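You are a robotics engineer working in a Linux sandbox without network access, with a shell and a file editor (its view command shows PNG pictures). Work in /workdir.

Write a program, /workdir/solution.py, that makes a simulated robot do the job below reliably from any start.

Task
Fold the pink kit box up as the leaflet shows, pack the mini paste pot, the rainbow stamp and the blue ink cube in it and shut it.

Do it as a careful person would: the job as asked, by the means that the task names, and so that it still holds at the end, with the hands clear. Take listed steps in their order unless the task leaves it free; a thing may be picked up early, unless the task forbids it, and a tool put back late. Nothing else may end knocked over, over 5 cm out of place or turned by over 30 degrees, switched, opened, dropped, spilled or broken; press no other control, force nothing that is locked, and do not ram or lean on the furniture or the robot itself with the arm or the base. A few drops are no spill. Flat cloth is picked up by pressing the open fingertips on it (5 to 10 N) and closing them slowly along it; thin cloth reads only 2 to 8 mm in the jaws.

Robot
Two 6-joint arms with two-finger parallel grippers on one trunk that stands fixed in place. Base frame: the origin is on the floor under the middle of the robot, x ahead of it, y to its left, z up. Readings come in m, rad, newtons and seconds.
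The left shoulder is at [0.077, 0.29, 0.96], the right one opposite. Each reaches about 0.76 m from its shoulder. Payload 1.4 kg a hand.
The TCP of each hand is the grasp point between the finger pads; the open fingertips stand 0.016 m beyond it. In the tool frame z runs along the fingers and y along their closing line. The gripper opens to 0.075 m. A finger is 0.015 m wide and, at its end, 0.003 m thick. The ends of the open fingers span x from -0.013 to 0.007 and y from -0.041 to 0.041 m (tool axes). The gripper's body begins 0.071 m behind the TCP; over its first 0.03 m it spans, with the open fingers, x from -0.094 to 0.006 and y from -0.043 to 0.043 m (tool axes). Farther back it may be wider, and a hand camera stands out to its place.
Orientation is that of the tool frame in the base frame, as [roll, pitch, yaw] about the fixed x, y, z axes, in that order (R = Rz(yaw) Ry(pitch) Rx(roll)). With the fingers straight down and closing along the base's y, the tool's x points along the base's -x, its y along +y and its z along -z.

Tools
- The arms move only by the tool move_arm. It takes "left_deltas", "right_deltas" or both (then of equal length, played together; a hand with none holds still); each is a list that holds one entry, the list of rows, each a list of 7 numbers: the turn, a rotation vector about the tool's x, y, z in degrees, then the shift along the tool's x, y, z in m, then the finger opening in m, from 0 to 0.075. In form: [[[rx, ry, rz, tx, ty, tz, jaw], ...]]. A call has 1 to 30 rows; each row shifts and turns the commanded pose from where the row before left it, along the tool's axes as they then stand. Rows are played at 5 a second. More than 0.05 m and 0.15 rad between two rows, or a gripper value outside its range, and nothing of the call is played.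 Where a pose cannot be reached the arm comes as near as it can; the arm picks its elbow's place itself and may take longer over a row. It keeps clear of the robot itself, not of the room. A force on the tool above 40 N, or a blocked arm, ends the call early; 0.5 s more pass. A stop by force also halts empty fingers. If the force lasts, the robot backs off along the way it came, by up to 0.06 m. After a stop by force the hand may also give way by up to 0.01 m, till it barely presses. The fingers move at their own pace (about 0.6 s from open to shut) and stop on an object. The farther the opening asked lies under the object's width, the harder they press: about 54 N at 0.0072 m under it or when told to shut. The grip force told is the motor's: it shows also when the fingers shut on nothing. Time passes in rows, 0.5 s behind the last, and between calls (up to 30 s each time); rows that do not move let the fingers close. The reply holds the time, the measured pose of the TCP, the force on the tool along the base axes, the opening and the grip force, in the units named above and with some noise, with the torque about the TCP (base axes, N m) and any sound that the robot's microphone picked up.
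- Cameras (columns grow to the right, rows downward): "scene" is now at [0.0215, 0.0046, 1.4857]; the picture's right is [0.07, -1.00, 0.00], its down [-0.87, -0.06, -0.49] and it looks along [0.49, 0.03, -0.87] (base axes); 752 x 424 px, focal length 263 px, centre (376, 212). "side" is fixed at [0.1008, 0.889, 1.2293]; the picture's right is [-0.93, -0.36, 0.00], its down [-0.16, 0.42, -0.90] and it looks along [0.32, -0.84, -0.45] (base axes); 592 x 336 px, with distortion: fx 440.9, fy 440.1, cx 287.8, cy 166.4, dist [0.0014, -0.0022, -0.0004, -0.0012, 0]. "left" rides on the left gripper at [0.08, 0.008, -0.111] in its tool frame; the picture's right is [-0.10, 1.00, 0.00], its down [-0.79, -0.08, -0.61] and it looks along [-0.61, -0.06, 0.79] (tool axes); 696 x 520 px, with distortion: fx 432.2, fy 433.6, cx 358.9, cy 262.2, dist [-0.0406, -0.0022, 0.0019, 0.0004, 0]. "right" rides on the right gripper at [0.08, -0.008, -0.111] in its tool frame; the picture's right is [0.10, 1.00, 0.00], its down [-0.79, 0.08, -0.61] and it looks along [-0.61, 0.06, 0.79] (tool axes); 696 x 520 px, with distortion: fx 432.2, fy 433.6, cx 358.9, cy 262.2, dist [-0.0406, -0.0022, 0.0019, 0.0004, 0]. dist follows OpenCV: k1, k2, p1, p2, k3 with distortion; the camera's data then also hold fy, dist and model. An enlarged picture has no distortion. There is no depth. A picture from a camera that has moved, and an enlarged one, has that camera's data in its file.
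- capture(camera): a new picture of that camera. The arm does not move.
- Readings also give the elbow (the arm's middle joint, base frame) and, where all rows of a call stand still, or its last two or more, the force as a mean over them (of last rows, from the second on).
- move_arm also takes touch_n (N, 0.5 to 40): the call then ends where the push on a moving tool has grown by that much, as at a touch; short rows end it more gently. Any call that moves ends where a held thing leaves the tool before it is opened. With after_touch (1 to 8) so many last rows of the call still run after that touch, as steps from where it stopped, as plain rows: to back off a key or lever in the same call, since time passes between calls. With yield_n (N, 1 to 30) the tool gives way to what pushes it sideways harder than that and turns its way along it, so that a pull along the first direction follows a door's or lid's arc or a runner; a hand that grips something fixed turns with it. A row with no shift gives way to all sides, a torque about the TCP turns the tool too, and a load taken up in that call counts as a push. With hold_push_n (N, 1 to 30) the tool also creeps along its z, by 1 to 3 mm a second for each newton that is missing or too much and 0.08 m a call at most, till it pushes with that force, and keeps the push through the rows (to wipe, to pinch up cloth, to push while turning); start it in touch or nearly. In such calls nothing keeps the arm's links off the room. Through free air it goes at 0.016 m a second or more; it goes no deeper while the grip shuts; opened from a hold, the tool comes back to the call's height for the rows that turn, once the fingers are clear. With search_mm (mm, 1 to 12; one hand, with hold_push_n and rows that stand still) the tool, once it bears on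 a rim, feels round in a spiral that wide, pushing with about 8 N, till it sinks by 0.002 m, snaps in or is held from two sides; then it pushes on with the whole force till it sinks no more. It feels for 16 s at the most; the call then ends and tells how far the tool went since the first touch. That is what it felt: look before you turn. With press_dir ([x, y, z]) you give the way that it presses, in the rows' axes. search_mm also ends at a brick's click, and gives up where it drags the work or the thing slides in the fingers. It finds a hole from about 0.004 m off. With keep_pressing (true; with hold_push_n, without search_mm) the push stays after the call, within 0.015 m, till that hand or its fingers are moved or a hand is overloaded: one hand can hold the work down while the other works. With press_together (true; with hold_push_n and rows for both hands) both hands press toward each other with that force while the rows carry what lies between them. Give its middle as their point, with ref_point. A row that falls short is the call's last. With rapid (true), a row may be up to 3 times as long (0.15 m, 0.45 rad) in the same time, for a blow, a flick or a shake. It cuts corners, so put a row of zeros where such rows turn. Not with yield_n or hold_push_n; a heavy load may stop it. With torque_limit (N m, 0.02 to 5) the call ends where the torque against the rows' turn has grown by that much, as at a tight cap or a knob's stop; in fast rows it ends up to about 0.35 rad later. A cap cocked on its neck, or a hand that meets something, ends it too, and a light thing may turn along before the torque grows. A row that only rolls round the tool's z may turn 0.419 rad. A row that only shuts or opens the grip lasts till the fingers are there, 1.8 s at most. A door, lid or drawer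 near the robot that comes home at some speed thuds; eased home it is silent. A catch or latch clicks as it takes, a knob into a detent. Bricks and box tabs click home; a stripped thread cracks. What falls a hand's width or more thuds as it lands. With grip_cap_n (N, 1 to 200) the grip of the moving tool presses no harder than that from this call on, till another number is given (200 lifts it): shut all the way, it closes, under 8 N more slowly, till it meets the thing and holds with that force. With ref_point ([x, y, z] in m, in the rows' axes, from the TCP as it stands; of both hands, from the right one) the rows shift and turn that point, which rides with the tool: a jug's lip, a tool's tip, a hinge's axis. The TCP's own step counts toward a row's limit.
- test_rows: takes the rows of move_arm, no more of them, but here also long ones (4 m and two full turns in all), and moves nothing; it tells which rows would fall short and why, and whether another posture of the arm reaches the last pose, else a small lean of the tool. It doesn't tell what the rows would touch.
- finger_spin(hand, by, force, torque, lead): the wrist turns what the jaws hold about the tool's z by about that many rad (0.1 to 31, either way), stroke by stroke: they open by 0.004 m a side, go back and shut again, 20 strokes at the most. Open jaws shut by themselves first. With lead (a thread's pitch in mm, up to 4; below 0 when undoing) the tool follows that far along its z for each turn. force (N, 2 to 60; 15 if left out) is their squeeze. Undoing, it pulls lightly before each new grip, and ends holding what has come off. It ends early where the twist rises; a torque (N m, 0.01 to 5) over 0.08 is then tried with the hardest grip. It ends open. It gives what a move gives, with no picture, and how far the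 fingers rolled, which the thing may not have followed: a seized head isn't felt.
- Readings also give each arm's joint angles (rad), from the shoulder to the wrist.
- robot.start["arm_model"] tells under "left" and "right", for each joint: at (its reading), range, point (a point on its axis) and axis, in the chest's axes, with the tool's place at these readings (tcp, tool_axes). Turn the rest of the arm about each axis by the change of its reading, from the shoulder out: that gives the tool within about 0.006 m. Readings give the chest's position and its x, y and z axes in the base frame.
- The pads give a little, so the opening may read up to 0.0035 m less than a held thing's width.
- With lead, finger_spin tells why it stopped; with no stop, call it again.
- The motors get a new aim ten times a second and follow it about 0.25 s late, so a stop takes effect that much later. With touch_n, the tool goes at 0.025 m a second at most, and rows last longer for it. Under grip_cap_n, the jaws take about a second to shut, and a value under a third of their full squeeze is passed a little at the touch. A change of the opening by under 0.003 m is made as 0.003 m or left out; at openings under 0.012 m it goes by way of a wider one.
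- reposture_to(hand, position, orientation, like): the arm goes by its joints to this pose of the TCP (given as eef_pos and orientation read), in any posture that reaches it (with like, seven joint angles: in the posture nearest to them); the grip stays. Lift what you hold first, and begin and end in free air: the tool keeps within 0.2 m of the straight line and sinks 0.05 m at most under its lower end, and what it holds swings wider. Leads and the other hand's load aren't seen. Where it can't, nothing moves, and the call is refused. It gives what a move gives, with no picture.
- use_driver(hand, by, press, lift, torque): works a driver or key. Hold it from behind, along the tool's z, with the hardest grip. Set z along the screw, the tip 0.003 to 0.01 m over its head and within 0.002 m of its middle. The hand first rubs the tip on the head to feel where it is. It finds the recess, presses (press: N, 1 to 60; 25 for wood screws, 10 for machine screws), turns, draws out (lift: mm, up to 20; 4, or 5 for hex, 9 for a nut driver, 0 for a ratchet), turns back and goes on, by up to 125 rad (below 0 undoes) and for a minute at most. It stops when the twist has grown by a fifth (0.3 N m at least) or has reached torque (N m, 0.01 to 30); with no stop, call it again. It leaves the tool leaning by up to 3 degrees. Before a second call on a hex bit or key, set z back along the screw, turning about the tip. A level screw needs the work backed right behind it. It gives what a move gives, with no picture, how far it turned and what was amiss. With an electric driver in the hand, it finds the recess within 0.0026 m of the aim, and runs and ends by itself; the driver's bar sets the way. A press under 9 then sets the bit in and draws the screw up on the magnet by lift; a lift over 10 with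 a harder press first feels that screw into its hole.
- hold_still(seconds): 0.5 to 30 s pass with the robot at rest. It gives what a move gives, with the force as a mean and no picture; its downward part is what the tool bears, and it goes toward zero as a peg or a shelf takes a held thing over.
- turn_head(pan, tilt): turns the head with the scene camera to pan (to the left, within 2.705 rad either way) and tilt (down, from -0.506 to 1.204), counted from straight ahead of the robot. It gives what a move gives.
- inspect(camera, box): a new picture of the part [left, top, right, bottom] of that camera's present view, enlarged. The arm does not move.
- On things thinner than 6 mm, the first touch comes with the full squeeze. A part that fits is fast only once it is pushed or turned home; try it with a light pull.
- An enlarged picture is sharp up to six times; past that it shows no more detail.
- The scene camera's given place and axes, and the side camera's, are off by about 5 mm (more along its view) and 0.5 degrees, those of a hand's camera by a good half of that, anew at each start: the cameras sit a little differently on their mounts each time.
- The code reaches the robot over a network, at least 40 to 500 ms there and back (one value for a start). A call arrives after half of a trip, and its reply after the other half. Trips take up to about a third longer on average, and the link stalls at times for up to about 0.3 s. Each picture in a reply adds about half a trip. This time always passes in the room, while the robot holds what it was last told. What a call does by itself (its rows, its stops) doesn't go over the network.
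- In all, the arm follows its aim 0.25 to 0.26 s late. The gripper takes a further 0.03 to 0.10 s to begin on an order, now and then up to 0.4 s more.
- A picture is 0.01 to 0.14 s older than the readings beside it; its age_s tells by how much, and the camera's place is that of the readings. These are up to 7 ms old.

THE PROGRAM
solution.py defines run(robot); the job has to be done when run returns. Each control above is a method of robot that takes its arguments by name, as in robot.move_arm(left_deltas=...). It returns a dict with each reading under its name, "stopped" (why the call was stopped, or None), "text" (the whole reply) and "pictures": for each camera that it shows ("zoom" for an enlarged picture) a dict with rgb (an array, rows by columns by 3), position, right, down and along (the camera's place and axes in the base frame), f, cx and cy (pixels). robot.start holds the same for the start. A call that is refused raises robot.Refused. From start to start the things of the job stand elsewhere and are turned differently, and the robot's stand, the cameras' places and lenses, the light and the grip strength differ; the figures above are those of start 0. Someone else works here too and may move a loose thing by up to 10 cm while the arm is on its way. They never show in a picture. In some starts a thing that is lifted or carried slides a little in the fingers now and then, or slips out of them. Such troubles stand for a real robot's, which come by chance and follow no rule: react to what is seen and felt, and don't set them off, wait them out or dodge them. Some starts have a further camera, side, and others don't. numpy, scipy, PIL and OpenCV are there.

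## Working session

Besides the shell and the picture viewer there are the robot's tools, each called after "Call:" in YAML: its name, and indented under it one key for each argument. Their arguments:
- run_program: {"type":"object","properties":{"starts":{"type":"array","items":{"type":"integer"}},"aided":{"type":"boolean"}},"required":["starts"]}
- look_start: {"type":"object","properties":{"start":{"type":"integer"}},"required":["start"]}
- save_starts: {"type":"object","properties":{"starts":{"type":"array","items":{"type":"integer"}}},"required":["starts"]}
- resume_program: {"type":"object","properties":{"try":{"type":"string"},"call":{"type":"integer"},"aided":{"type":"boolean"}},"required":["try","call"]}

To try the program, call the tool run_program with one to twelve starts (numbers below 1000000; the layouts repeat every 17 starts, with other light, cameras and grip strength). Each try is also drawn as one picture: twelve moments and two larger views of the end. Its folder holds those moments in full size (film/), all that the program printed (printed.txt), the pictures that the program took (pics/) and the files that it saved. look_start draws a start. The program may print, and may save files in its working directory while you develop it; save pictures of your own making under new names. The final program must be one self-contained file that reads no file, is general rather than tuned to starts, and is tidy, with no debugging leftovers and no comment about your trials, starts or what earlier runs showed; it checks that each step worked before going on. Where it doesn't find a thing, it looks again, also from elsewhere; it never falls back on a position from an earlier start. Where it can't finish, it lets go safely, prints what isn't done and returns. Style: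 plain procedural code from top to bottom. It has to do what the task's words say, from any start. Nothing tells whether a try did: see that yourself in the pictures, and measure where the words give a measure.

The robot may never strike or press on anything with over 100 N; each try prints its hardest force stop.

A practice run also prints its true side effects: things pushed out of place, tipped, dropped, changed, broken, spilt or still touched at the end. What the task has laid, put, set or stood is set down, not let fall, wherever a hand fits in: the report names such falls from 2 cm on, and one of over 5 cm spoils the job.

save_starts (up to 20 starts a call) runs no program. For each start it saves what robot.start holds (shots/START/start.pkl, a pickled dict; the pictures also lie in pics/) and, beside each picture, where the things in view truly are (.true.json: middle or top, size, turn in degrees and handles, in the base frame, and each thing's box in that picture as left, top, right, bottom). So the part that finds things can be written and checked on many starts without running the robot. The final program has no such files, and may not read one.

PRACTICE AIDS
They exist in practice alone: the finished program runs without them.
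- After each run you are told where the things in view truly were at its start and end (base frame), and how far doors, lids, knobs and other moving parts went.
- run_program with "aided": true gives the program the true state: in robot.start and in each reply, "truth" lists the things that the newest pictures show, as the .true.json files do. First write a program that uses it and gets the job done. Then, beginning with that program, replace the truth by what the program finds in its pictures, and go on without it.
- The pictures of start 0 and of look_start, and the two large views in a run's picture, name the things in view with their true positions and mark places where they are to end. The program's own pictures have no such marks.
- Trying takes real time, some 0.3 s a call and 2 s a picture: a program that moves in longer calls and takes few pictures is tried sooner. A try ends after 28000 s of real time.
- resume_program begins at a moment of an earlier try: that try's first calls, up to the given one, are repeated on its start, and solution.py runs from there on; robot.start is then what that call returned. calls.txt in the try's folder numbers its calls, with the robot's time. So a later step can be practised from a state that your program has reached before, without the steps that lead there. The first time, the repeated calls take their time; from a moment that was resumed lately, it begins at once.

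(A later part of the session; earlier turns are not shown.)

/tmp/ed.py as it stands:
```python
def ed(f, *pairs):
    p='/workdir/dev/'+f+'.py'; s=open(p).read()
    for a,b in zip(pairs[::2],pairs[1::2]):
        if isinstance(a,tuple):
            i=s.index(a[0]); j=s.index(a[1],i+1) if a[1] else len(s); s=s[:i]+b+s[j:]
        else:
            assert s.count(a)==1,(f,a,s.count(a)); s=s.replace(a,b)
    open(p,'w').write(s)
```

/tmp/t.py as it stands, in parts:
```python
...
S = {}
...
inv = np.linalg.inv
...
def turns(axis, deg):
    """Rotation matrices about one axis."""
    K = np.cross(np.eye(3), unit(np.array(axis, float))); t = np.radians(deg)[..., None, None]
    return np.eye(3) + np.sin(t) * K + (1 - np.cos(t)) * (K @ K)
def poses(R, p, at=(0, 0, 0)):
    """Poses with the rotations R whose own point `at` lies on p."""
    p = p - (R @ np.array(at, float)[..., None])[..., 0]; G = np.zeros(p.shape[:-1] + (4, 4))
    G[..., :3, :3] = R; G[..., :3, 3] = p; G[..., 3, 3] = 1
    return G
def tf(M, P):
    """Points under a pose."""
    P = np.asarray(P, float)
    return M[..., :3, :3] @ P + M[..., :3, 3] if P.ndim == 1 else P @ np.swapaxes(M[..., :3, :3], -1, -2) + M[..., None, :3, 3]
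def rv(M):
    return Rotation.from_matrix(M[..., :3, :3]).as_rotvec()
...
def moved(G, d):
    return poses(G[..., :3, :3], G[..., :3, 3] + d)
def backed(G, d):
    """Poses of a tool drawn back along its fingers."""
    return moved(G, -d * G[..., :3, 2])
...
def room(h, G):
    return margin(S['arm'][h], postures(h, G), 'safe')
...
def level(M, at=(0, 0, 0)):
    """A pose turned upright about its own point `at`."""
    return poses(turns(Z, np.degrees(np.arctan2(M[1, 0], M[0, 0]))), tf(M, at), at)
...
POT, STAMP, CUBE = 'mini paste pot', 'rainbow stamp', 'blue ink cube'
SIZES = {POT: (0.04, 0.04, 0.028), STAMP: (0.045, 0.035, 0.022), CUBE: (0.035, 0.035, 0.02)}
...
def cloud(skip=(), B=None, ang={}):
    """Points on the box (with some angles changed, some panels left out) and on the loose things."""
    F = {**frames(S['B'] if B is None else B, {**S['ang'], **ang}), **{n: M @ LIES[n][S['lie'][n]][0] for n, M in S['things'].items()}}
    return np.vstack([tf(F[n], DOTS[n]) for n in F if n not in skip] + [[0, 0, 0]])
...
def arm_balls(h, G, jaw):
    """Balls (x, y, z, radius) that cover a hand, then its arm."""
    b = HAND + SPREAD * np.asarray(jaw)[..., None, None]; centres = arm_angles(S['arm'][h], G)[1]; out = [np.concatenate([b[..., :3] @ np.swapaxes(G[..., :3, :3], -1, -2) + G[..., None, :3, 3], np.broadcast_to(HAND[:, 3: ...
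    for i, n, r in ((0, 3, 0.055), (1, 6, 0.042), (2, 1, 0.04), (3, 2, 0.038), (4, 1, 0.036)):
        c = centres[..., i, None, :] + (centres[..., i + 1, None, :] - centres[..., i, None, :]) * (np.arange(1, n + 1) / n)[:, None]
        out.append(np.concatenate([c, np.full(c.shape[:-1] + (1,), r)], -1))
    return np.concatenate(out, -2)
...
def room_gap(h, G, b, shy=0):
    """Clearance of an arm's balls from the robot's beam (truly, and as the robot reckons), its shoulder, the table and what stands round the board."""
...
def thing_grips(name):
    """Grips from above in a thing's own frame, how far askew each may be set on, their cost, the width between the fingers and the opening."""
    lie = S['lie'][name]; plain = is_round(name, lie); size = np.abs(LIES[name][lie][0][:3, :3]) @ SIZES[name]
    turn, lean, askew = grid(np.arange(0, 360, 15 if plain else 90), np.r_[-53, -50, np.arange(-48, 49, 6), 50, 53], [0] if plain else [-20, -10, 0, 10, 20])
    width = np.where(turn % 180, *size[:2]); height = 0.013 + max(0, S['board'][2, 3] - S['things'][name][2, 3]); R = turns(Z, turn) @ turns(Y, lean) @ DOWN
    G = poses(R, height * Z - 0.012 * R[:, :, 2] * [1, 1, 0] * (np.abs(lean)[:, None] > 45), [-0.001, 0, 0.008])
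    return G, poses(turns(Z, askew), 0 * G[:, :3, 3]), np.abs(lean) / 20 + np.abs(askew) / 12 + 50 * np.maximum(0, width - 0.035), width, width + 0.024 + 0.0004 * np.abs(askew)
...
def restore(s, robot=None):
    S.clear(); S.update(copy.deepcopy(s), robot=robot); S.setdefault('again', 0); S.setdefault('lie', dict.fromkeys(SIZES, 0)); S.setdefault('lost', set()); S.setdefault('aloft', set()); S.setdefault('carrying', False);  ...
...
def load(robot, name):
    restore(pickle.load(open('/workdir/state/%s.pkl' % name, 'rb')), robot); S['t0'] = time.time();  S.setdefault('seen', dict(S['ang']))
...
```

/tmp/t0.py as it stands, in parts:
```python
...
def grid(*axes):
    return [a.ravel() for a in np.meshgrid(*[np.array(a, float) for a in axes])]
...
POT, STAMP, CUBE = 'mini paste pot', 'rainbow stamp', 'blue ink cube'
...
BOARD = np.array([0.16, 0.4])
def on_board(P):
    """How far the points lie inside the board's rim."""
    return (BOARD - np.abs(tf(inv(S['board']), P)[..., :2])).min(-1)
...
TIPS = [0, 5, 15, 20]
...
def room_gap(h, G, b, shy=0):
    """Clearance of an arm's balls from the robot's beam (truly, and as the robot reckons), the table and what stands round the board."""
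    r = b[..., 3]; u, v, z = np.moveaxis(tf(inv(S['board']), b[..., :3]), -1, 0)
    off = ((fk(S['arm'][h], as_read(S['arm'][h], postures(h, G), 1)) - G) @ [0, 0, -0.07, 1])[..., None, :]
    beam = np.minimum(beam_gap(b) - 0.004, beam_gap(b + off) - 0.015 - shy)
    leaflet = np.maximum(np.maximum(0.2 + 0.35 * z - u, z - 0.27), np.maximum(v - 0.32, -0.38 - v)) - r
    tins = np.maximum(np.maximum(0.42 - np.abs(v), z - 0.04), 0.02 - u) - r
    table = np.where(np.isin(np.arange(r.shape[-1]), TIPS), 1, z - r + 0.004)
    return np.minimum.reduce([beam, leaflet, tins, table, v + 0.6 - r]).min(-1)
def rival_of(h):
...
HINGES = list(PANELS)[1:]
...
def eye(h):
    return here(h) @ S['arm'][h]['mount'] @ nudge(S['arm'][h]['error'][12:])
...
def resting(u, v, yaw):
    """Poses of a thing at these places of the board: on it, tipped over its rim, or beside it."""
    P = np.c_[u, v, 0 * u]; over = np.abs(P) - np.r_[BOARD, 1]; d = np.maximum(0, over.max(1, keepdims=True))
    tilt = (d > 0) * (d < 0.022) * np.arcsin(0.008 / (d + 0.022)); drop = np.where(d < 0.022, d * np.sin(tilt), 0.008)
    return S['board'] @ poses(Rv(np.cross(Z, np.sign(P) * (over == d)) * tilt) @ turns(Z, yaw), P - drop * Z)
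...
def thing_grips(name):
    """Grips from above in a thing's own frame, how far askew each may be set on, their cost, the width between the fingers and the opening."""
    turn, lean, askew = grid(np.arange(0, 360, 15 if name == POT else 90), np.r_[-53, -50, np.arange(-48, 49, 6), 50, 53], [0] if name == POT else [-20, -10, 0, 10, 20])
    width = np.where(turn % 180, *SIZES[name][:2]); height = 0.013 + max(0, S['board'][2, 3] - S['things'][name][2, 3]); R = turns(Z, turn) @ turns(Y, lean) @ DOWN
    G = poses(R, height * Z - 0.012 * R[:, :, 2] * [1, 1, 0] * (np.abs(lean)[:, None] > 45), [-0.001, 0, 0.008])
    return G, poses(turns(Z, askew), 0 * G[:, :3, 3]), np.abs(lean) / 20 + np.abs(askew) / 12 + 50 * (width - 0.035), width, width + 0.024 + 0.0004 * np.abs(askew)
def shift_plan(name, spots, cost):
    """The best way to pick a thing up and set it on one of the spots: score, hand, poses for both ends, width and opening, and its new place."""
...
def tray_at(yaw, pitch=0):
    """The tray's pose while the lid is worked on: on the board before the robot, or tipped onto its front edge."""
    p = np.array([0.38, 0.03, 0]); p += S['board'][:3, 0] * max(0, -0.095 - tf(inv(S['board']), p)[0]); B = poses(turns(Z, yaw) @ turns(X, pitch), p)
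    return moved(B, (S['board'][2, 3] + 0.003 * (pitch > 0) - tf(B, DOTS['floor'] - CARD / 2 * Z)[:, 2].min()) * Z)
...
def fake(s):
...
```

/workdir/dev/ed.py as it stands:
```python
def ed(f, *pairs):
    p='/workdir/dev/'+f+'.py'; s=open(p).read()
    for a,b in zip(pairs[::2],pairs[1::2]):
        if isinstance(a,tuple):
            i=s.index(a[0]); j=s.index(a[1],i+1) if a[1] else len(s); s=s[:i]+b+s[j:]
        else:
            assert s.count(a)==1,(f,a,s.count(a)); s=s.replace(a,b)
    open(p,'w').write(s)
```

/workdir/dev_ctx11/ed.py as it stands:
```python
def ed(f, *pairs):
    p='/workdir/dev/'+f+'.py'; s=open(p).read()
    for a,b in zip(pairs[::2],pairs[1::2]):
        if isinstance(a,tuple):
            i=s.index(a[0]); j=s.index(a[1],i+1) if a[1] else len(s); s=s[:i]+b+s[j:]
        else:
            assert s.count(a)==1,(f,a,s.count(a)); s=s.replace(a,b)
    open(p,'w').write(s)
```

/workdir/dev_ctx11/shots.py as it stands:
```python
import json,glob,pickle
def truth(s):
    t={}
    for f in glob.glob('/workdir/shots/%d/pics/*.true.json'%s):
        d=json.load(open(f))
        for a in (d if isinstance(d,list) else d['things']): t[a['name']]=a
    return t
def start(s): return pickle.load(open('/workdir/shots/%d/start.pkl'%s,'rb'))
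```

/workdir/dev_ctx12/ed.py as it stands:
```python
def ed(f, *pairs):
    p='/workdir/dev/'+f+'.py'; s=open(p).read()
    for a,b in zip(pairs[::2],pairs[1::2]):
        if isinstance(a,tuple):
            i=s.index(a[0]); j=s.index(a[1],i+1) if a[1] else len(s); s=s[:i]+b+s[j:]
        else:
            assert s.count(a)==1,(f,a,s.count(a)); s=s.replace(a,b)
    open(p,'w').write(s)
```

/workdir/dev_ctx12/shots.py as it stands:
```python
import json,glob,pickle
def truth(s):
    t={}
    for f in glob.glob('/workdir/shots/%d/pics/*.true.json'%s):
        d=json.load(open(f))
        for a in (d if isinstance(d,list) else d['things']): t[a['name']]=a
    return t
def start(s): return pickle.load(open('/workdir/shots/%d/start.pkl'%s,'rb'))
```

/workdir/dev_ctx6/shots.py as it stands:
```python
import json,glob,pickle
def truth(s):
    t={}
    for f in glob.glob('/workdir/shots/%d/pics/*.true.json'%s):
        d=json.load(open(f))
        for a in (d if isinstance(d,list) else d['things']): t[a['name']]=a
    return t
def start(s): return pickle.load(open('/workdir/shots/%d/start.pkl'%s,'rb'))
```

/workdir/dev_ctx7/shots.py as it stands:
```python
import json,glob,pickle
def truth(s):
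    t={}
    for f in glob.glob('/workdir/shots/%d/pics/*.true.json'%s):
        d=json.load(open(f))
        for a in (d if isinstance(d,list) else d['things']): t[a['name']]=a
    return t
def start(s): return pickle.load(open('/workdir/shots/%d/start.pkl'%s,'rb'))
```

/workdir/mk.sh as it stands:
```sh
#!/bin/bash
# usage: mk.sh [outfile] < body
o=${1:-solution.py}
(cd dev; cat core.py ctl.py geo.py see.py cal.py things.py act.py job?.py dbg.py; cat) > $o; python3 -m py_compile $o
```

```bash
cd /workdir; export OMP_NUM_THREADS=1; cat dev/kk.txt dev/te.txt | ./mk.sh /tmp/te.py; cat dev/kk.txt dev/tk.txt | ./mk.sh /tmp/tk.py; (timeout 500 python3 /tmp/te.py 'h0,h10,h12,h15' 14 > /tmp/te.out 2>&1 &) ; timeout 500 python3 /tmp/tk.py 2>&1 | tail -30; sleep 20; cat /tmp/te.out
```

```text
k2_0111 pot 2 tilt 90 lie 2 e78 0.26 0.22 1.01
k3_0070 cube 2 tilt 0 lie 0 e2 1.27 0.44 0.39 0.39 0.39 0.39
k3_0081 cube 3 tilt 90 lie 2 e3 0.08 0.23 0.70 0.43 0.58 0.49
k3_0084 cube 2 tilt 90 lie 4 e4 0.36 0.38 0.57 0.53 0.57 0.52
k3_0092 stamp 2 tilt 0 lie 0 e1 1.43 0.00 0.41 0.46
k3_0106 stamp 3 tilt 0 lie 0 e1 1.71 -0.15 0.85 0.28
k3_0109 stamp 2 tilt 0 lie 0 e1 1.12 0.14 0.55 0.52
k3_0116 stamp 2 tilt 0 lie 0 e2 1.83 0.05 0.14 0.08
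k3_0127 stamp 3 tilt 90 lie 3 e1 -0.16 -1.04 0.50 1.25
k3_0130 stamp 2 tilt 90 lie 3 e4 0.07 0.02 0.51 0.55
k3_0137 pot 2 tilt 0 lie 0 e2 1.28 0.65 0.57
k3_0149 pot 3 tilt 90 lie 2 e2 0.24 0.35 0.94
k3_0152 pot 2 tilt 90 lie 2 e6 0.30 0.23 0.56
k5_0075 stamp 2 tilt 0 lie 0 e4 1.21 0.25 0.74 0.35
k5_0087 stamp 3 tilt 90 lie 2 e3 0.41 0.01 1.18 0.65
k5_0090 stamp 2 tilt 90 lie 2 e3 0.29 0.14 1.34 1.16
k8_0070 cube 2 tilt 0 lie 0 e2 1.34 0.35 0.55 0.55 0.55 0.55
k8_0082 cube 3 tilt 90 lie 5 e3 0.10 0.27 0.91 0.88 0.80 0.95
k8_0085 cube 2 tilt 90 lie 2 e2 0.34 0.45 1.23 1.16 1.16 1.22
k8_0093 stamp 2 tilt 0 lie 0 e1 1.87 0.22 0.81 0.13
k8_0104 stamp 3 tilt 180 lie 1 e1 -0.01 1.33 -0.12 -0.04
k8_0107 stamp 2 tilt 180 lie 1 e1 0.07 1.65 0.12 0.11
k8_0115 pot 2 tilt 0 lie 0 e1 1.17 0.81 0.77
k8_0132 pot 3 tilt 90 lie 2 e1 0.18 0.45 1.50
k8_0135 pot 2 tilt 90 lie 2 e2 0.20 0.51 1.05
h16_0086 pot 2 tilt 180 lie 2 e43 0.19 0.57 0.61
h16_0092 pot 2 tilt 180 lie 2 e14 0.28 0.40 0.51
h16_0099 pot 2 tilt 180 lie 1 e1 0.22 0.97 0.66
h16_0106 pot 3 tilt 180 lie 1 e1 0.09 1.69 1.05
h16_0112 pot 2 tilt 180 lie 1 e1 0.29 0.81 0.71
```

```bash
cd /workdir; export OMP_NUM_THREADS=1; cat /tmp/te.out; python3 - <<'E'
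import pickle,sys
sys.path.insert(0,'dev'); import shots
for s in range(17):
    st=shots.start(s); print(s, st.get('head pan, tilt'), list(st['pictures']), st['pictures']['scene']['position'], st['pictures']['scene']['rgb'].shape)
E
echo "def run(robot):
    resume(robot,'h15_602','i'); guard(do_job, rest_of())" | ./mk.sh; ls runs | tail -5; ls runs/062_start49 | head
```

```text
mini paste pot 17 right 14 found 9.0 scores5/25/50 [0.37 0.56 0.74] err50/90 [1.4 2.6] wrong [0.36 0.27 0.24]
rainbow stamp 17 right 15 found 13.0 scores5/25/50 [0.47 0.77 0.93] err50/90 [2.9 4. ] wrong [0.43 0.08]
blue ink cube 17 right 13 found 13.0 scores5/25/50 [0.72 0.8  0.87] err50/90 [1.6 2.5] wrong [0.26 0.22 0.18 0.15]
127s
0 [0.068, 1.058] ['scene', 'right', 'left', 'side'] [0.0215 0.0046 1.4857] (424, 752, 3)
1 None ['scene', 'right', 'left', 'side'] [ 0.1286 -0.0655  1.7527] (424, 752, 3)
2 None ['scene', 'right', 'left', 'side'] [ 0.361  -0.194   1.7121] (424, 752, 3)
3 None ['scene', 'right', 'left', 'side'] [ 0.3627 -0.2645  1.7826] (424, 752, 3)
4 None ['scene', 'right', 'left', 'side'] [ 0.1902 -0.0037  1.7487] (424, 752, 3)
5 None ['scene', 'right', 'left', 'side'] [0.5589 0.1347 1.7801] (424, 752, 3)
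6 None ['scene', 'right', 'left', 'side'] [0.5425 0.1679 1.7747] (424, 752, 3)
7 None ['scene', 'right', 'left', 'side'] [0.2807 0.3748 1.7602] (424, 752, 3)
8 None ['scene', 'right', 'left', 'side'] [ 0.1373 -0.1135  1.7529] (424, 752, 3)
9 None ['scene', 'right', 'left', 'side'] [ 0.1322 -0.1283  1.8071] (424, 752, 3)
10 None ['scene', 'right', 'left', 'side'] [ 0.2238 -0.2896  1.8312] (424, 752, 3)
11 None ['scene', 'right', 'left', 'side'] [ 0.7059 -0.3295  2.0645] (424, 752, 3)
12 None ['scene', 'right', 'left', 'side'] [ 0.1416 -0.0738  1.7721] (424, 752, 3)
13 None ['scene', 'right', 'left', 'side'] [0.533  0.1423 1.7233] (424, 752, 3)
14 [0.098, 1.091] ['scene', 'right', 'left', 'side'] [0.019  0.0064 1.4835] (424, 752, 3)
15 None ['scene', 'right', 'left', 'side'] [ 0.2105 -0.0075  1.8313] (424, 752, 3)
16 None ['scene', 'right', 'left', 'side'] [ 0.5356 -0.1891  1.7688] (424, 752, 3)
062_start50
063_start39
063_start42
063_start53
063_start54
calls.txt
film
film.png
pics
printed.txt
solution.py
```

Call:
resume_program:
  try: "062_start49"
  call: 602
  aided: true

```text
start 49: the program ran to its end; ended at 1465 s after 141 calls; force stops 0; side effects: none; picture: runs/064_start49/film.png
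truly, at the start (base frame, m): pink kit box middle [0.423, 0.161, 0.739], turned -2.0 degrees; mini paste pot middle [0.526, -0.204, 0.752], turned -79.0 degrees; pink kit box inside top [0.423, 0.162, 0.74], turned -2.0 degrees; rainbow stamp middle [0.582, -0.141, 0.747], turned 49.0 degrees; blue ink cube middle [0.287, -0.193, 0.748], turned -24.0 degrees; pink kit box left front ear middle [0.311, 0.054, 0.739], turned to -0.0 degrees (shut 90.0, open 0.0); pink kit box left side middle [0.316, 0.166, 0.739], turned to -0.0 degrees (shut 90.0, open 0.0); pink kit box front wall middle [0.418, 0.05, 0.739], turned to -0.0 degrees (shut 90.0, open 0.0); pink kit box wall top middle [0.417, 0.022, 0.739], turned to -0.0 degrees (shut 90.0, open 0.0); pink kit box inner wall middle [0.415, -0.006, 0.739], turned to -0.0 degrees (shut 90.0, open 0.0); black project board middle [0.428, 0.172, 0.734], turned -92.0 degrees; pink kit box left back ear middle [0.321, 0.275, 0.739], turned to 0.0 degrees (shut 90.0, open 0.0); pink kit box right front ear middle [0.525, 0.045, 0.739], turned to -0.0 degrees (shut 90.0, open 0.0); pink kit box back wall middle [0.427, 0.272, 0.739], turned to -0.0 degrees (shut 90.0, open 0.0); pink kit box right side middle [0.53, 0.156, 0.739], turned to -0.0 degrees (shut 90.0, open 0.0); pink kit box right back ear middle [0.534, 0.266, 0.739], turned to 0.0 degrees (shut 90.0, open 0.0)
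truly, at the end (base frame, m): pink kit box middle [0.381, 0.033, 0.739], turned 5.0 degrees; mini paste pot middle [0.349, 0.0, 0.754], turned -161.0 degrees; pink kit box inside top [0.381, 0.034, 0.74], turned 5.0 degrees; rainbow stamp middle [0.409, 0.074, 0.751], turned 93.0 degrees; pink kit box wall top middle [0.388, -0.049, 0.791], turned to 89.3 degrees (shut 90.0, open 0.0); pink kit box left front ear middle [0.337, -0.053, 0.765], turned to 89.6 degrees (shut 90.0, open 0.0); pink kit box front wall middle [0.388, -0.051, 0.765], turned to 89.5 degrees (shut 90.0, open 0.0); pink kit box inner wall middle [0.388, -0.046, 0.765], turned to 89.9 degrees (shut 90.0, open 0.0); pink kit box lid flap middle [0.388, -0.043, 0.763], turned to 85.6 degrees (shut 90.0, open 0.0); pink kit box right front ear middle [0.44, -0.045, 0.765], turned to 89.6 degrees (shut 90.0, open 0.0); red ribbon reel middle [0.55, -0.37, 0.739], turned -90.0 degrees; pink kit box left side middle [0.3, 0.026, 0.765], turned to 90.0 degrees (shut 90.0, open 0.0); pink kit box left lid wing middle [0.305, 0.029, 0.767], turned to 92.8 degrees (shut 90.0, open 0.0); pink kit box lid middle [0.381, 0.039, 0.788], turned to 94.3 degrees (shut 90.0, open 0.0); pink kit box left back ear middle [0.321, 0.111, 0.765], turned to 89.5 degrees (shut 90.0, open 0.0); black project board middle [0.428, 0.172, 0.734], turned -92.0 degrees
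truly, parts that move: pink kit box left front ear turns from 90 (shut) to 0 (open) degrees: -0 at the start, -7 to 156.2 on the way, 89.6 at the end; pink kit box left side turns from 90 (shut) to 0 (open) degrees: -0 at the start, -0 to 144 on the way, 90 at the end; pink kit box front wall turns from 90 (shut) to 0 (open) degrees: -0 at the start, -0 to 90.6 on the way, 89.5 at the end; pink kit box wall top turns from 90 (shut) to 0 (open) degrees: -0 at the start, -0 to 101.7 on the way, 89.3 at the end; pink kit box inner wall turns from 90 (shut) to 0 (open) degrees: -0 at the start, -0 to 102 on the way, 89.9 at the end; pink kit box left back ear turns from 90 (shut) to 0 (open) degrees: 0 at the start, -7.3 to 147.5 on the way, 89.5 at the end; pink kit box right front ear turns from 90 (shut) to 0 (open) degrees: -0 at the start, -7.3 to 148.4 on the way, 89.6 at the end; pink kit box back wall turns from 90 (shut) to 0 (open) degrees: -0 at the start, -10.7 to 90.5 on the way, 87.9 at the end
```

```bash
cd /workdir; cat data/log_i15.txt | cut -c1-170 | head -80
```

```text
== pack the pot, the stamp and the cube
move mini paste pot 0 right 1.352 0.0 [ 0.35 -0.  ]
LOOK 606 r  B 1/0.0>2/0.2 flap 72>71(61) BAD
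  grip 611 3 -1 1 g39.2 
  put 616 -2 -1 1 g39.2 
LOOK 622 lr  B 2/0.2>0/0.1 
== pack the pot, the stamp and the cube
move rainbow stamp 0 right 2.471 30.0 [0.34 0.06]
LOOK 626 r  B 0/0.1>1/0.6 stamp 102? 
Trouble: the rainbow stamp is not to be seen
go pack shift_thing look_again
LOOK 630 lr  B 1/0.6>1/0.1 
== pack the pot, the stamp and the cube
Trouble: no hand finds a way to move the rainbow stamp
go pack set_aside
LOOK 633 lr  B 1/0.1>2/0.1 stamp 4 
== pack the pot, the stamp and the cube
Trouble: no hand finds a way to move the rainbow stamp
go pack set_aside
LOOK 636 lr  B 2/0.1>2/0.1 
== pack the pot, the stamp and the cube
move rainbow stamp 0 right 3.206 36.0 [0.42 0.01]
LOOK 640 r  B 4/0.0>3/0.8 l 8>12(8) flap 63>57(61) stamp 4 
  grip 644 5 0 2 g34.2 
STOP 645 stopped in row 6 (right hand): the held thing left the tool; the commanded pose is now the measured one
Trouble: stopped in row 6 (right hand): the held thing left the tool; the commanded pose is now the measured one
bring line run_joints send play
Trouble: the rainbow stamp has slipped out of the fingers
go pack shift_thing
LOOK 649 lr  B 1/0.7>1/0.1 
== pack the pot, the stamp and the cube
move rainbow stamp 0 right 5.238 30.0 [0.41 0.07]
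LOOK 653 r  B 1/0.1>1/0.6 stamp 7 
  grip 656 4 1 2 g34.2 
  put 663 0 1 5 g34.2 
LOOK 669 lr  B 1/0.5>2/0.2 
== pack the pot, the stamp and the cube
move blue ink cube 0 right 4.117 6.0 [0.34 0.06]
LOOK 673 r  B 3/0.2>2/0.8 l 8>14(8) 
  grip 678 -2 0 -4 g34.7 
  put 682 0 1 -1 g34.7 
LOOK 688 lr  B 1/0.7>1/0.0 
OK pack the pot, the stamp and the cube 688 fw=90 wt=90 iw=90 bw=21 l=8 flap=62 ls=90 lfe=90 lbe=87 llw=94 rs=90 rfe=90 rbe=93 rlw=95 203s
== shut the lid
shut the lid left 2.03
hold the tray right 0.00
LOOK 692 r  B 1/0.1>1/0.2 pot 7 
  held 695 0 0 0 g5.6 
LOOK 700 l H B 1/0.2>2/0.3 
  rise 703 0 -1 1 g0.0 
  fall 708 -1 -1 -1 g0.0 
  fall 709 -2 0 -3 g0.0 
  fall 710 -1 -1 0 g0.0 
LOOK 712 r  B 2/0.3>5/0.1 [0, 5, 0][0, 0, 0] bw 90>94(90) l 62>57(62) BAD
tuck the flap in right 1.13
LOOK 716 r  B 4/0.1>3/0.1 
  flap 724 -2 -2 -2 g0.0 
  flap 725 -1 -1 -1 g0.0 
  flap 726 -1 2 0 g0.0 
  end 727 2 3 1 g0.0 
  in 730 -5 8 -13 g0.0 
  pressed 733 -6 5 -7 g0.0 fw=90 wt=89 iw=90 bw=90 l=92 flap=89 ls=90 lfe=90 llw=93 rs=90 rfe=90 rlw=93 B 2/0
LOOK 743 lr  B 2/0.2>3/0.0 flap 88>72(86) llw 94>85(93) BAD
OK shut the lid 743 fw=90 wt=90 iw=90 bw=87 l=92 flap=72 ls=90 lfe=90 lbe=87 llw=85 rs=90 rfe=90 rbe=97 rlw=95 339s
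```

View /workdir/runs/064_start49/film.png

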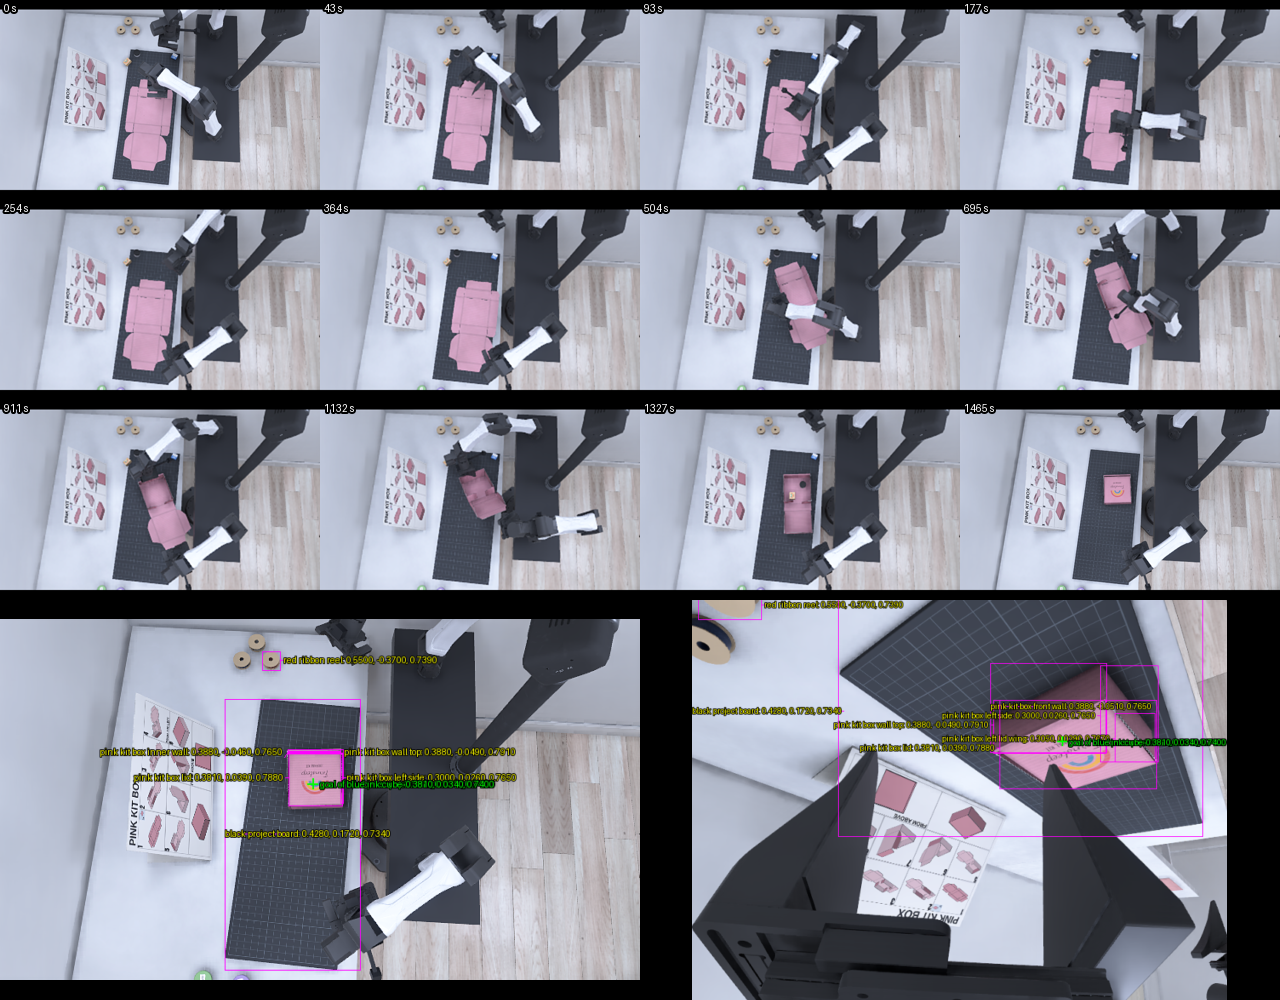

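```bash
cd /workdir; export OMP_NUM_THREADS=1; ls data | grep i15; cat > /tmp/b.txt <<'E'
for f in ('0633','0636','0640'):
    d=pickle.load(open('/workdir/data/i15_%s.pkl'%f,'rb')); restore(d['prior']); name=STAMP; M=S['things'][name]
    print(f,'stamp',tf(inv(S['board']),M[:3,3]).round(3),np.degrees(rv(M)).round(0),M[:3,3].round(3),S['again'])
    grips, askew, price, width, jaw = thing_grips(name); near = cloud([name]); G = level(S['things'][name], 0.012 * Z) @ askew @ grips
    for high in (0.055,0.085):
        P = np.stack([moved(backed(G, 0.02), (high - 0.015) * Z), backed(G, 0.045), G], 1); h='right'
        r=room(h,P); ok=r.min(1)>0.07; b=arm_balls(h,P[ok],jaw[ok][:,None]); g=room_gap(h,P[ok],b)
        lean=np.degrees(np.arccos(-G[:,2,2]))
        print(high,'reach',ok.sum(),'roomgap ok',(g.min(1)>0.003).sum(), [(int(l),x.round(3).tolist()) for l,x in list(zip(lean[ok],g))[:8]])
E
./mk.sh /tmp/t.py < /tmp/b.txt; python3 /tmp/t.py
```

```text
i15_0606.pkl
i15_0622.pkl
i15_0626.pkl
i15_0630.pkl
i15_0633.pkl
i15_0636.pkl
i15_0640.pkl
i15_0649.pkl
i15_0653.pkl
i15_0669.pkl
i15_0673.pkl
i15_0688.pkl
i15_0692.pkl
i15_0700.pkl
i15_0712.pkl
i15_0716.pkl
i15_0743.pkl
log_i15.txt
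0633 stamp [ 0.225 -0.379 -0.008] [   0.   -0. -146.] [ 0.634 -0.223  0.729] 2
0.055 reach 44 roomgap ok 0 [(52, [-0.017, -0.01, -0.032]), (52, [-0.011, -0.005, -0.026]), (52, [-0.004, 0.004, -0.019]), (52, [0.013, -0.012, -0.024]), (52, [0.013, -0.012, -0.039]), (52, [0.013, -0.012, -0.039]), (52, [0.013, -0.012, -0.039]), (52, [0.013, -0.012, -0.039])]
0.085 reach 41 roomgap ok 0 [(52, [-0.007, -0.005, -0.026]), (52, [-0.001, 0.004, -0.019]), (52, [0.032, -0.012, -0.024]), (52, [0.033, -0.012, -0.039]), (52, [0.031, -0.012, -0.039]), (52, [0.032, -0.012, -0.039]), (52, [0.031, -0.012, -0.039]), (50, [-0.008, -0.007, -0.029])]
0636 stamp [ 0.225 -0.378 -0.008] [   0.   -0. -148.] [ 0.634 -0.221  0.729] 3
0.055 reach 39 roomgap ok 0 [(52, [-0.011, -0.006, -0.026]), (52, [-0.004, 0.003, -0.019]), (52, [0.013, -0.012, -0.018]), (52, [0.013, -0.012, -0.039]), (52, [0.013, -0.012, -0.039]), (52, [0.013, -0.012, -0.039]), (52, [0.013, -0.012, -0.039]), (50, [-0.013, -0.008, -0.03])]
0.085 reach 38 roomgap ok 0 [(52, [-0.008, -0.006, -0.026]), (52, [-0.002, 0.003, -0.019]), (52, [0.032, -0.012, -0.018]), (52, [0.031, -0.012, -0.039]), (52, [0.03, -0.012, -0.039]), (52, [0.031, -0.012, -0.039]), (52, [0.03, -0.012, -0.039]), (50, [-0.008, -0.008, -0.03])]
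0640 stamp [ 0.225 -0.379 -0.008] [   0.   -0. -146.] [ 0.634 -0.222  0.729] 3
0.055 reach 46 roomgap ok 1 [(52, [-0.016, -0.01, -0.031]), (52, [-0.01, -0.004, -0.025]), (52, [-0.003, 0.005, -0.018]), (52, [0.013, -0.012, -0.023]), (52, [0.013, -0.012, -0.039]), (52, [0.013, -0.012, -0.039]), (52, [0.013, -0.012, -0.039]), (52, [0.013, -0.012, -0.039])]
0.085 reach 41 roomgap ok 1 [(52, [-0.006, -0.004, -0.025]), (52, [-0.0, 0.005, -0.018]), (52, [0.033, -0.012, -0.023]), (52, [0.032, -0.012, -0.039]), (52, [0.031, -0.012, -0.039]), (52, [0.031, -0.012, -0.039]), (52, [0.03, -0.012, -0.039]), (50, [-0.007, -0.006, -0.029])]
```

```bash
cd /workdir; export OMP_NUM_THREADS=1; cat > /tmp/b.txt <<'E'
import shots
rows={}
for s in range(17):
    t=shots.truth(s); b=t['black project board']; Bd=poses(turns(Z,b['yaw']+90),np.r_[b['centre'][:2],0.738])
    for n,a in t.items():
        if 'pink' in n or n in SIZES or 'board' in n: continue
        p=tf(inv(Bd),a.get('centre',a.get('top'))); rows.setdefault(n,[]).append(np.r_[p,a['size'],(a['yaw']-b['yaw']+180)%360-180])
for n,r in rows.items():
    r=np.array(r); print(n,len(r),'min',r.min(0).round(3),'max',r.max(0).round(3))
E
./mk.sh /tmp/t.py < /tmp/b.txt; python3 /tmp/t.py
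```

```text
red ribbon reel 2 min [ 0.107 -0.499  0.001  0.056  0.056  0.018 -2.   ] max [ 0.113 -0.478  0.001  0.056  0.056  0.018 -1.   ]
```

```bash
cd /workdir; export OMP_NUM_THREADS=1; cp -r dev dev_ctx13; cat > dev/map.txt <<'E'
def note(*a): pass
for s in eval(sys.argv[1]):
    fake(s); S['B']=tray_at(5); S['locked']=True; S['ang'].update({n:90 for n in HINGES}); S['ang'].update({'back wall':22,'lid':7,'flap':60}); name=STAMP; S['again']=2
    S['things']={POT:S['B']@poses(np.eye(3),np.array([0.033,0.036,0])),CUBE:S['B']@poses(np.eye(3),np.array([-0.033,0.036,0]))}
    print('layout',s,'tray',tf(inv(S['board']),S['B'][:3,3]).round(2))
    for v in (-0.46,-0.42,-0.36,-0.28,-0.2):
        out=[]
        for u in (-0.18,0.1,0.17,0.2,0.23,0.26):
            sc=[]
            for yaw in (10,55):
                S['things'][name]=resting(np.array([u]),np.array([v]),np.array([yaw]))[0]
                spots = resting(*grid([-0.06,0,0.06],[-0.36,-0.3],np.arange(0,360,30)))
                sc.append(shift_plan(name,spots,np.zeros(len(spots)),0.055)[0])
            out.append('%4.1f/%4.1f'%tuple(sc))
        print('v%.2f'%v,*out,flush=True)
E
./mk.sh /tmp/t0.py < dev/map.txt
cd dev; python3 - <<'E'
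from ed import ed
ed('geo',"""    tins = np.maximum(np.maximum(0.42 - np.abs(v), z - 0.04), 0.02 - u) - r
""","""    tins = np.maximum(np.maximum(0.42 - np.abs(v), z - np.where(v > 0, 0.04, 0.016)), 0.02 - u) - r
""","""    table = np.where(np.isin(np.arange(r.shape[-1]), TIPS), 1, z - r + 0.004)
""","""    board = np.linalg.norm(np.maximum(0, [np.abs(u) - BOARD[0], np.abs(v) - BOARD[1], z]), axis=0)
    table = np.where(np.isin(np.arange(r.shape[-1]), TIPS), 1, np.minimum(board, z + 0.008) - r + 0.004)
""")
ed('job2',"height = 0.013 + max(0, S['board'][2, 3] - S['things'][name][2, 3]); R =","place = S['things'][name][:3, 3]; height = 0.013 + max(0, S['board'][2, 3] - place[2]) * (on_board(place) > -0.05); R =")
E
cd ..; ./mk.sh /tmp/t1.py < dev/map.txt; (python3 /tmp/t0.py '[15,10,6]' > /tmp/m0.out 2>&1 &); time python3 /tmp/t1.py '[15,10,6]' > /tmp/m1.out 2>&1; sleep 5; paste /tmp/m0.out /tmp/m1.out
```

```text
layout 15 tray [-0.04 -0.14  0.  ]	layout 15 tray [-0.04 -0.14  0.  ]
v-0.46  1.2/ 0.7  0.9/ 0.9  1.6/ 1.7  2.0/ 2.4  2.3/ 3.1  2.6/ 4.4	v-0.46  1.3/ 0.9  0.8/ 0.8  1.6/ 1.7  2.0/ 2.4  2.3/ 3.1  2.6/ 4.6
v-0.42  1.2/ 0.7  0.9/ 0.7  1.6/ 1.6  2.6/ 2.3  inf/ 3.0  inf/ inf	v-0.42  1.2/ 0.7  0.8/ 0.7  1.6/ 1.6  2.6/ 2.3  4.7/ 2.9  inf/ inf
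v-0.36  1.2/ 0.7  0.8/ 0.7  1.9/ 3.1  2.6/ 4.7  inf/ inf  inf/ inf	v-0.36  1.2/ 0.7  0.8/ 0.7  1.9/ 3.0  2.6/ 4.6  3.3/ inf  inf/ inf
v-0.28  2.1/ 0.6  1.1/ 1.1  2.1/ 3.7  3.2/ inf  inf/ inf  inf/ inf	v-0.28  2.1/ 0.6  1.1/ 1.1  2.1/ 3.0  3.2/ inf  inf/ inf  inf/ inf
v-0.20  2.0/ 2.0  1.4/ 1.6  3.2/ 3.0  4.0/ inf  inf/ inf  inf/ inf	v-0.20  2.0/ 2.0  1.4/ 1.6  3.2/ 3.0  4.0/ inf  inf/ inf  inf/ inf
layout 10 tray [-0.09 -0.08  0.  ]	layout 10 tray [-0.09 -0.08  0.  ]
v-0.46  1.9/ 2.6  inf/ inf  inf/ inf  inf/ inf  inf/ inf  inf/ inf	v-0.46  1.8/ 2.6  inf/ inf  inf/ inf  inf/ inf  inf/ inf  inf/ inf
v-0.42  1.7/ 2.3  inf/ inf  inf/ inf  inf/ inf  inf/ inf  inf/ inf	v-0.42  1.7/ 2.3  inf/ inf  inf/ inf  inf/ inf  inf/ inf  inf/ inf
v-0.36  1.7/ 2.2  inf/ 6.7  inf/ inf  inf/ inf  inf/ inf  inf/ inf	v-0.36  1.7/ 2.2  inf/ 6.4  inf/ inf  inf/ inf  inf/ inf  inf/ inf
v-0.28  1.7/ 2.2  3.6/ 5.5  5.4/ 5.9  inf/ inf  inf/ inf  inf/ inf	v-0.28  1.7/ 2.2  3.6/ 5.4  5.4/ 5.9  inf/ inf  inf/ inf  inf/ inf
v-0.20  1.7/ 1.7  2.9/ 3.8  5.7/ 5.2  6.5/ 5.6  inf/ inf  inf/ inf	v-0.20  1.7/ 1.7  2.9/ 3.8  5.7/ 5.2  6.5/ 5.6  inf/ inf  inf/ inf
layout 6 tray [-0.09 -0.12  0.  ]	layout 6 tray [-0.09 -0.12  0.  ]
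v-0.46  0.5/ 0.5  1.7/ 1.7  2.3/ 3.1  2.7/ 3.5  inf/ 6.0  inf/ inf	v-0.46  0.5/ 0.5  1.7/ 1.7  2.3/ 3.0  2.6/ 3.3  3.5/ 4.5  inf/ inf
v-0.42  0.5/ 0.5  1.7/ 1.7  2.3/ 3.1  2.6/ 5.8  inf/ inf  inf/ inf	v-0.42  0.5/ 0.5  1.7/ 1.7  2.3/ 2.9  2.6/ 4.5  inf/ inf  inf/ inf
v-0.36  0.5/ 0.5  1.4/ 1.4  2.5/ 3.3  3.0/ 4.7  inf/ inf  inf/ inf	v-0.36  0.5/ 0.5  1.4/ 1.4  2.3/ 3.0  2.9/ 4.6  3.3/ inf  inf/ inf
v-0.28  0.5/ 0.8  1.7/ 1.7  2.3/ 3.7  3.2/ 5.6  inf/ inf  inf/ inf	v-0.28  0.5/ 0.8  1.7/ 1.7  2.3/ 3.4  3.2/ 5.6  inf/ inf  inf/ inf
v-0.20  1.6/ 1.6  2.0/ 2.0  2.9/ 3.2  3.2/ inf  inf/ inf  inf/ inf	v-0.20  1.6/ 1.6  2.0/ 2.0  2.9/ 3.2  3.2/ inf  inf/ inf  inf/ inf
real	0m14.920s
user	0m14.672s
sys	0m0.051s
```

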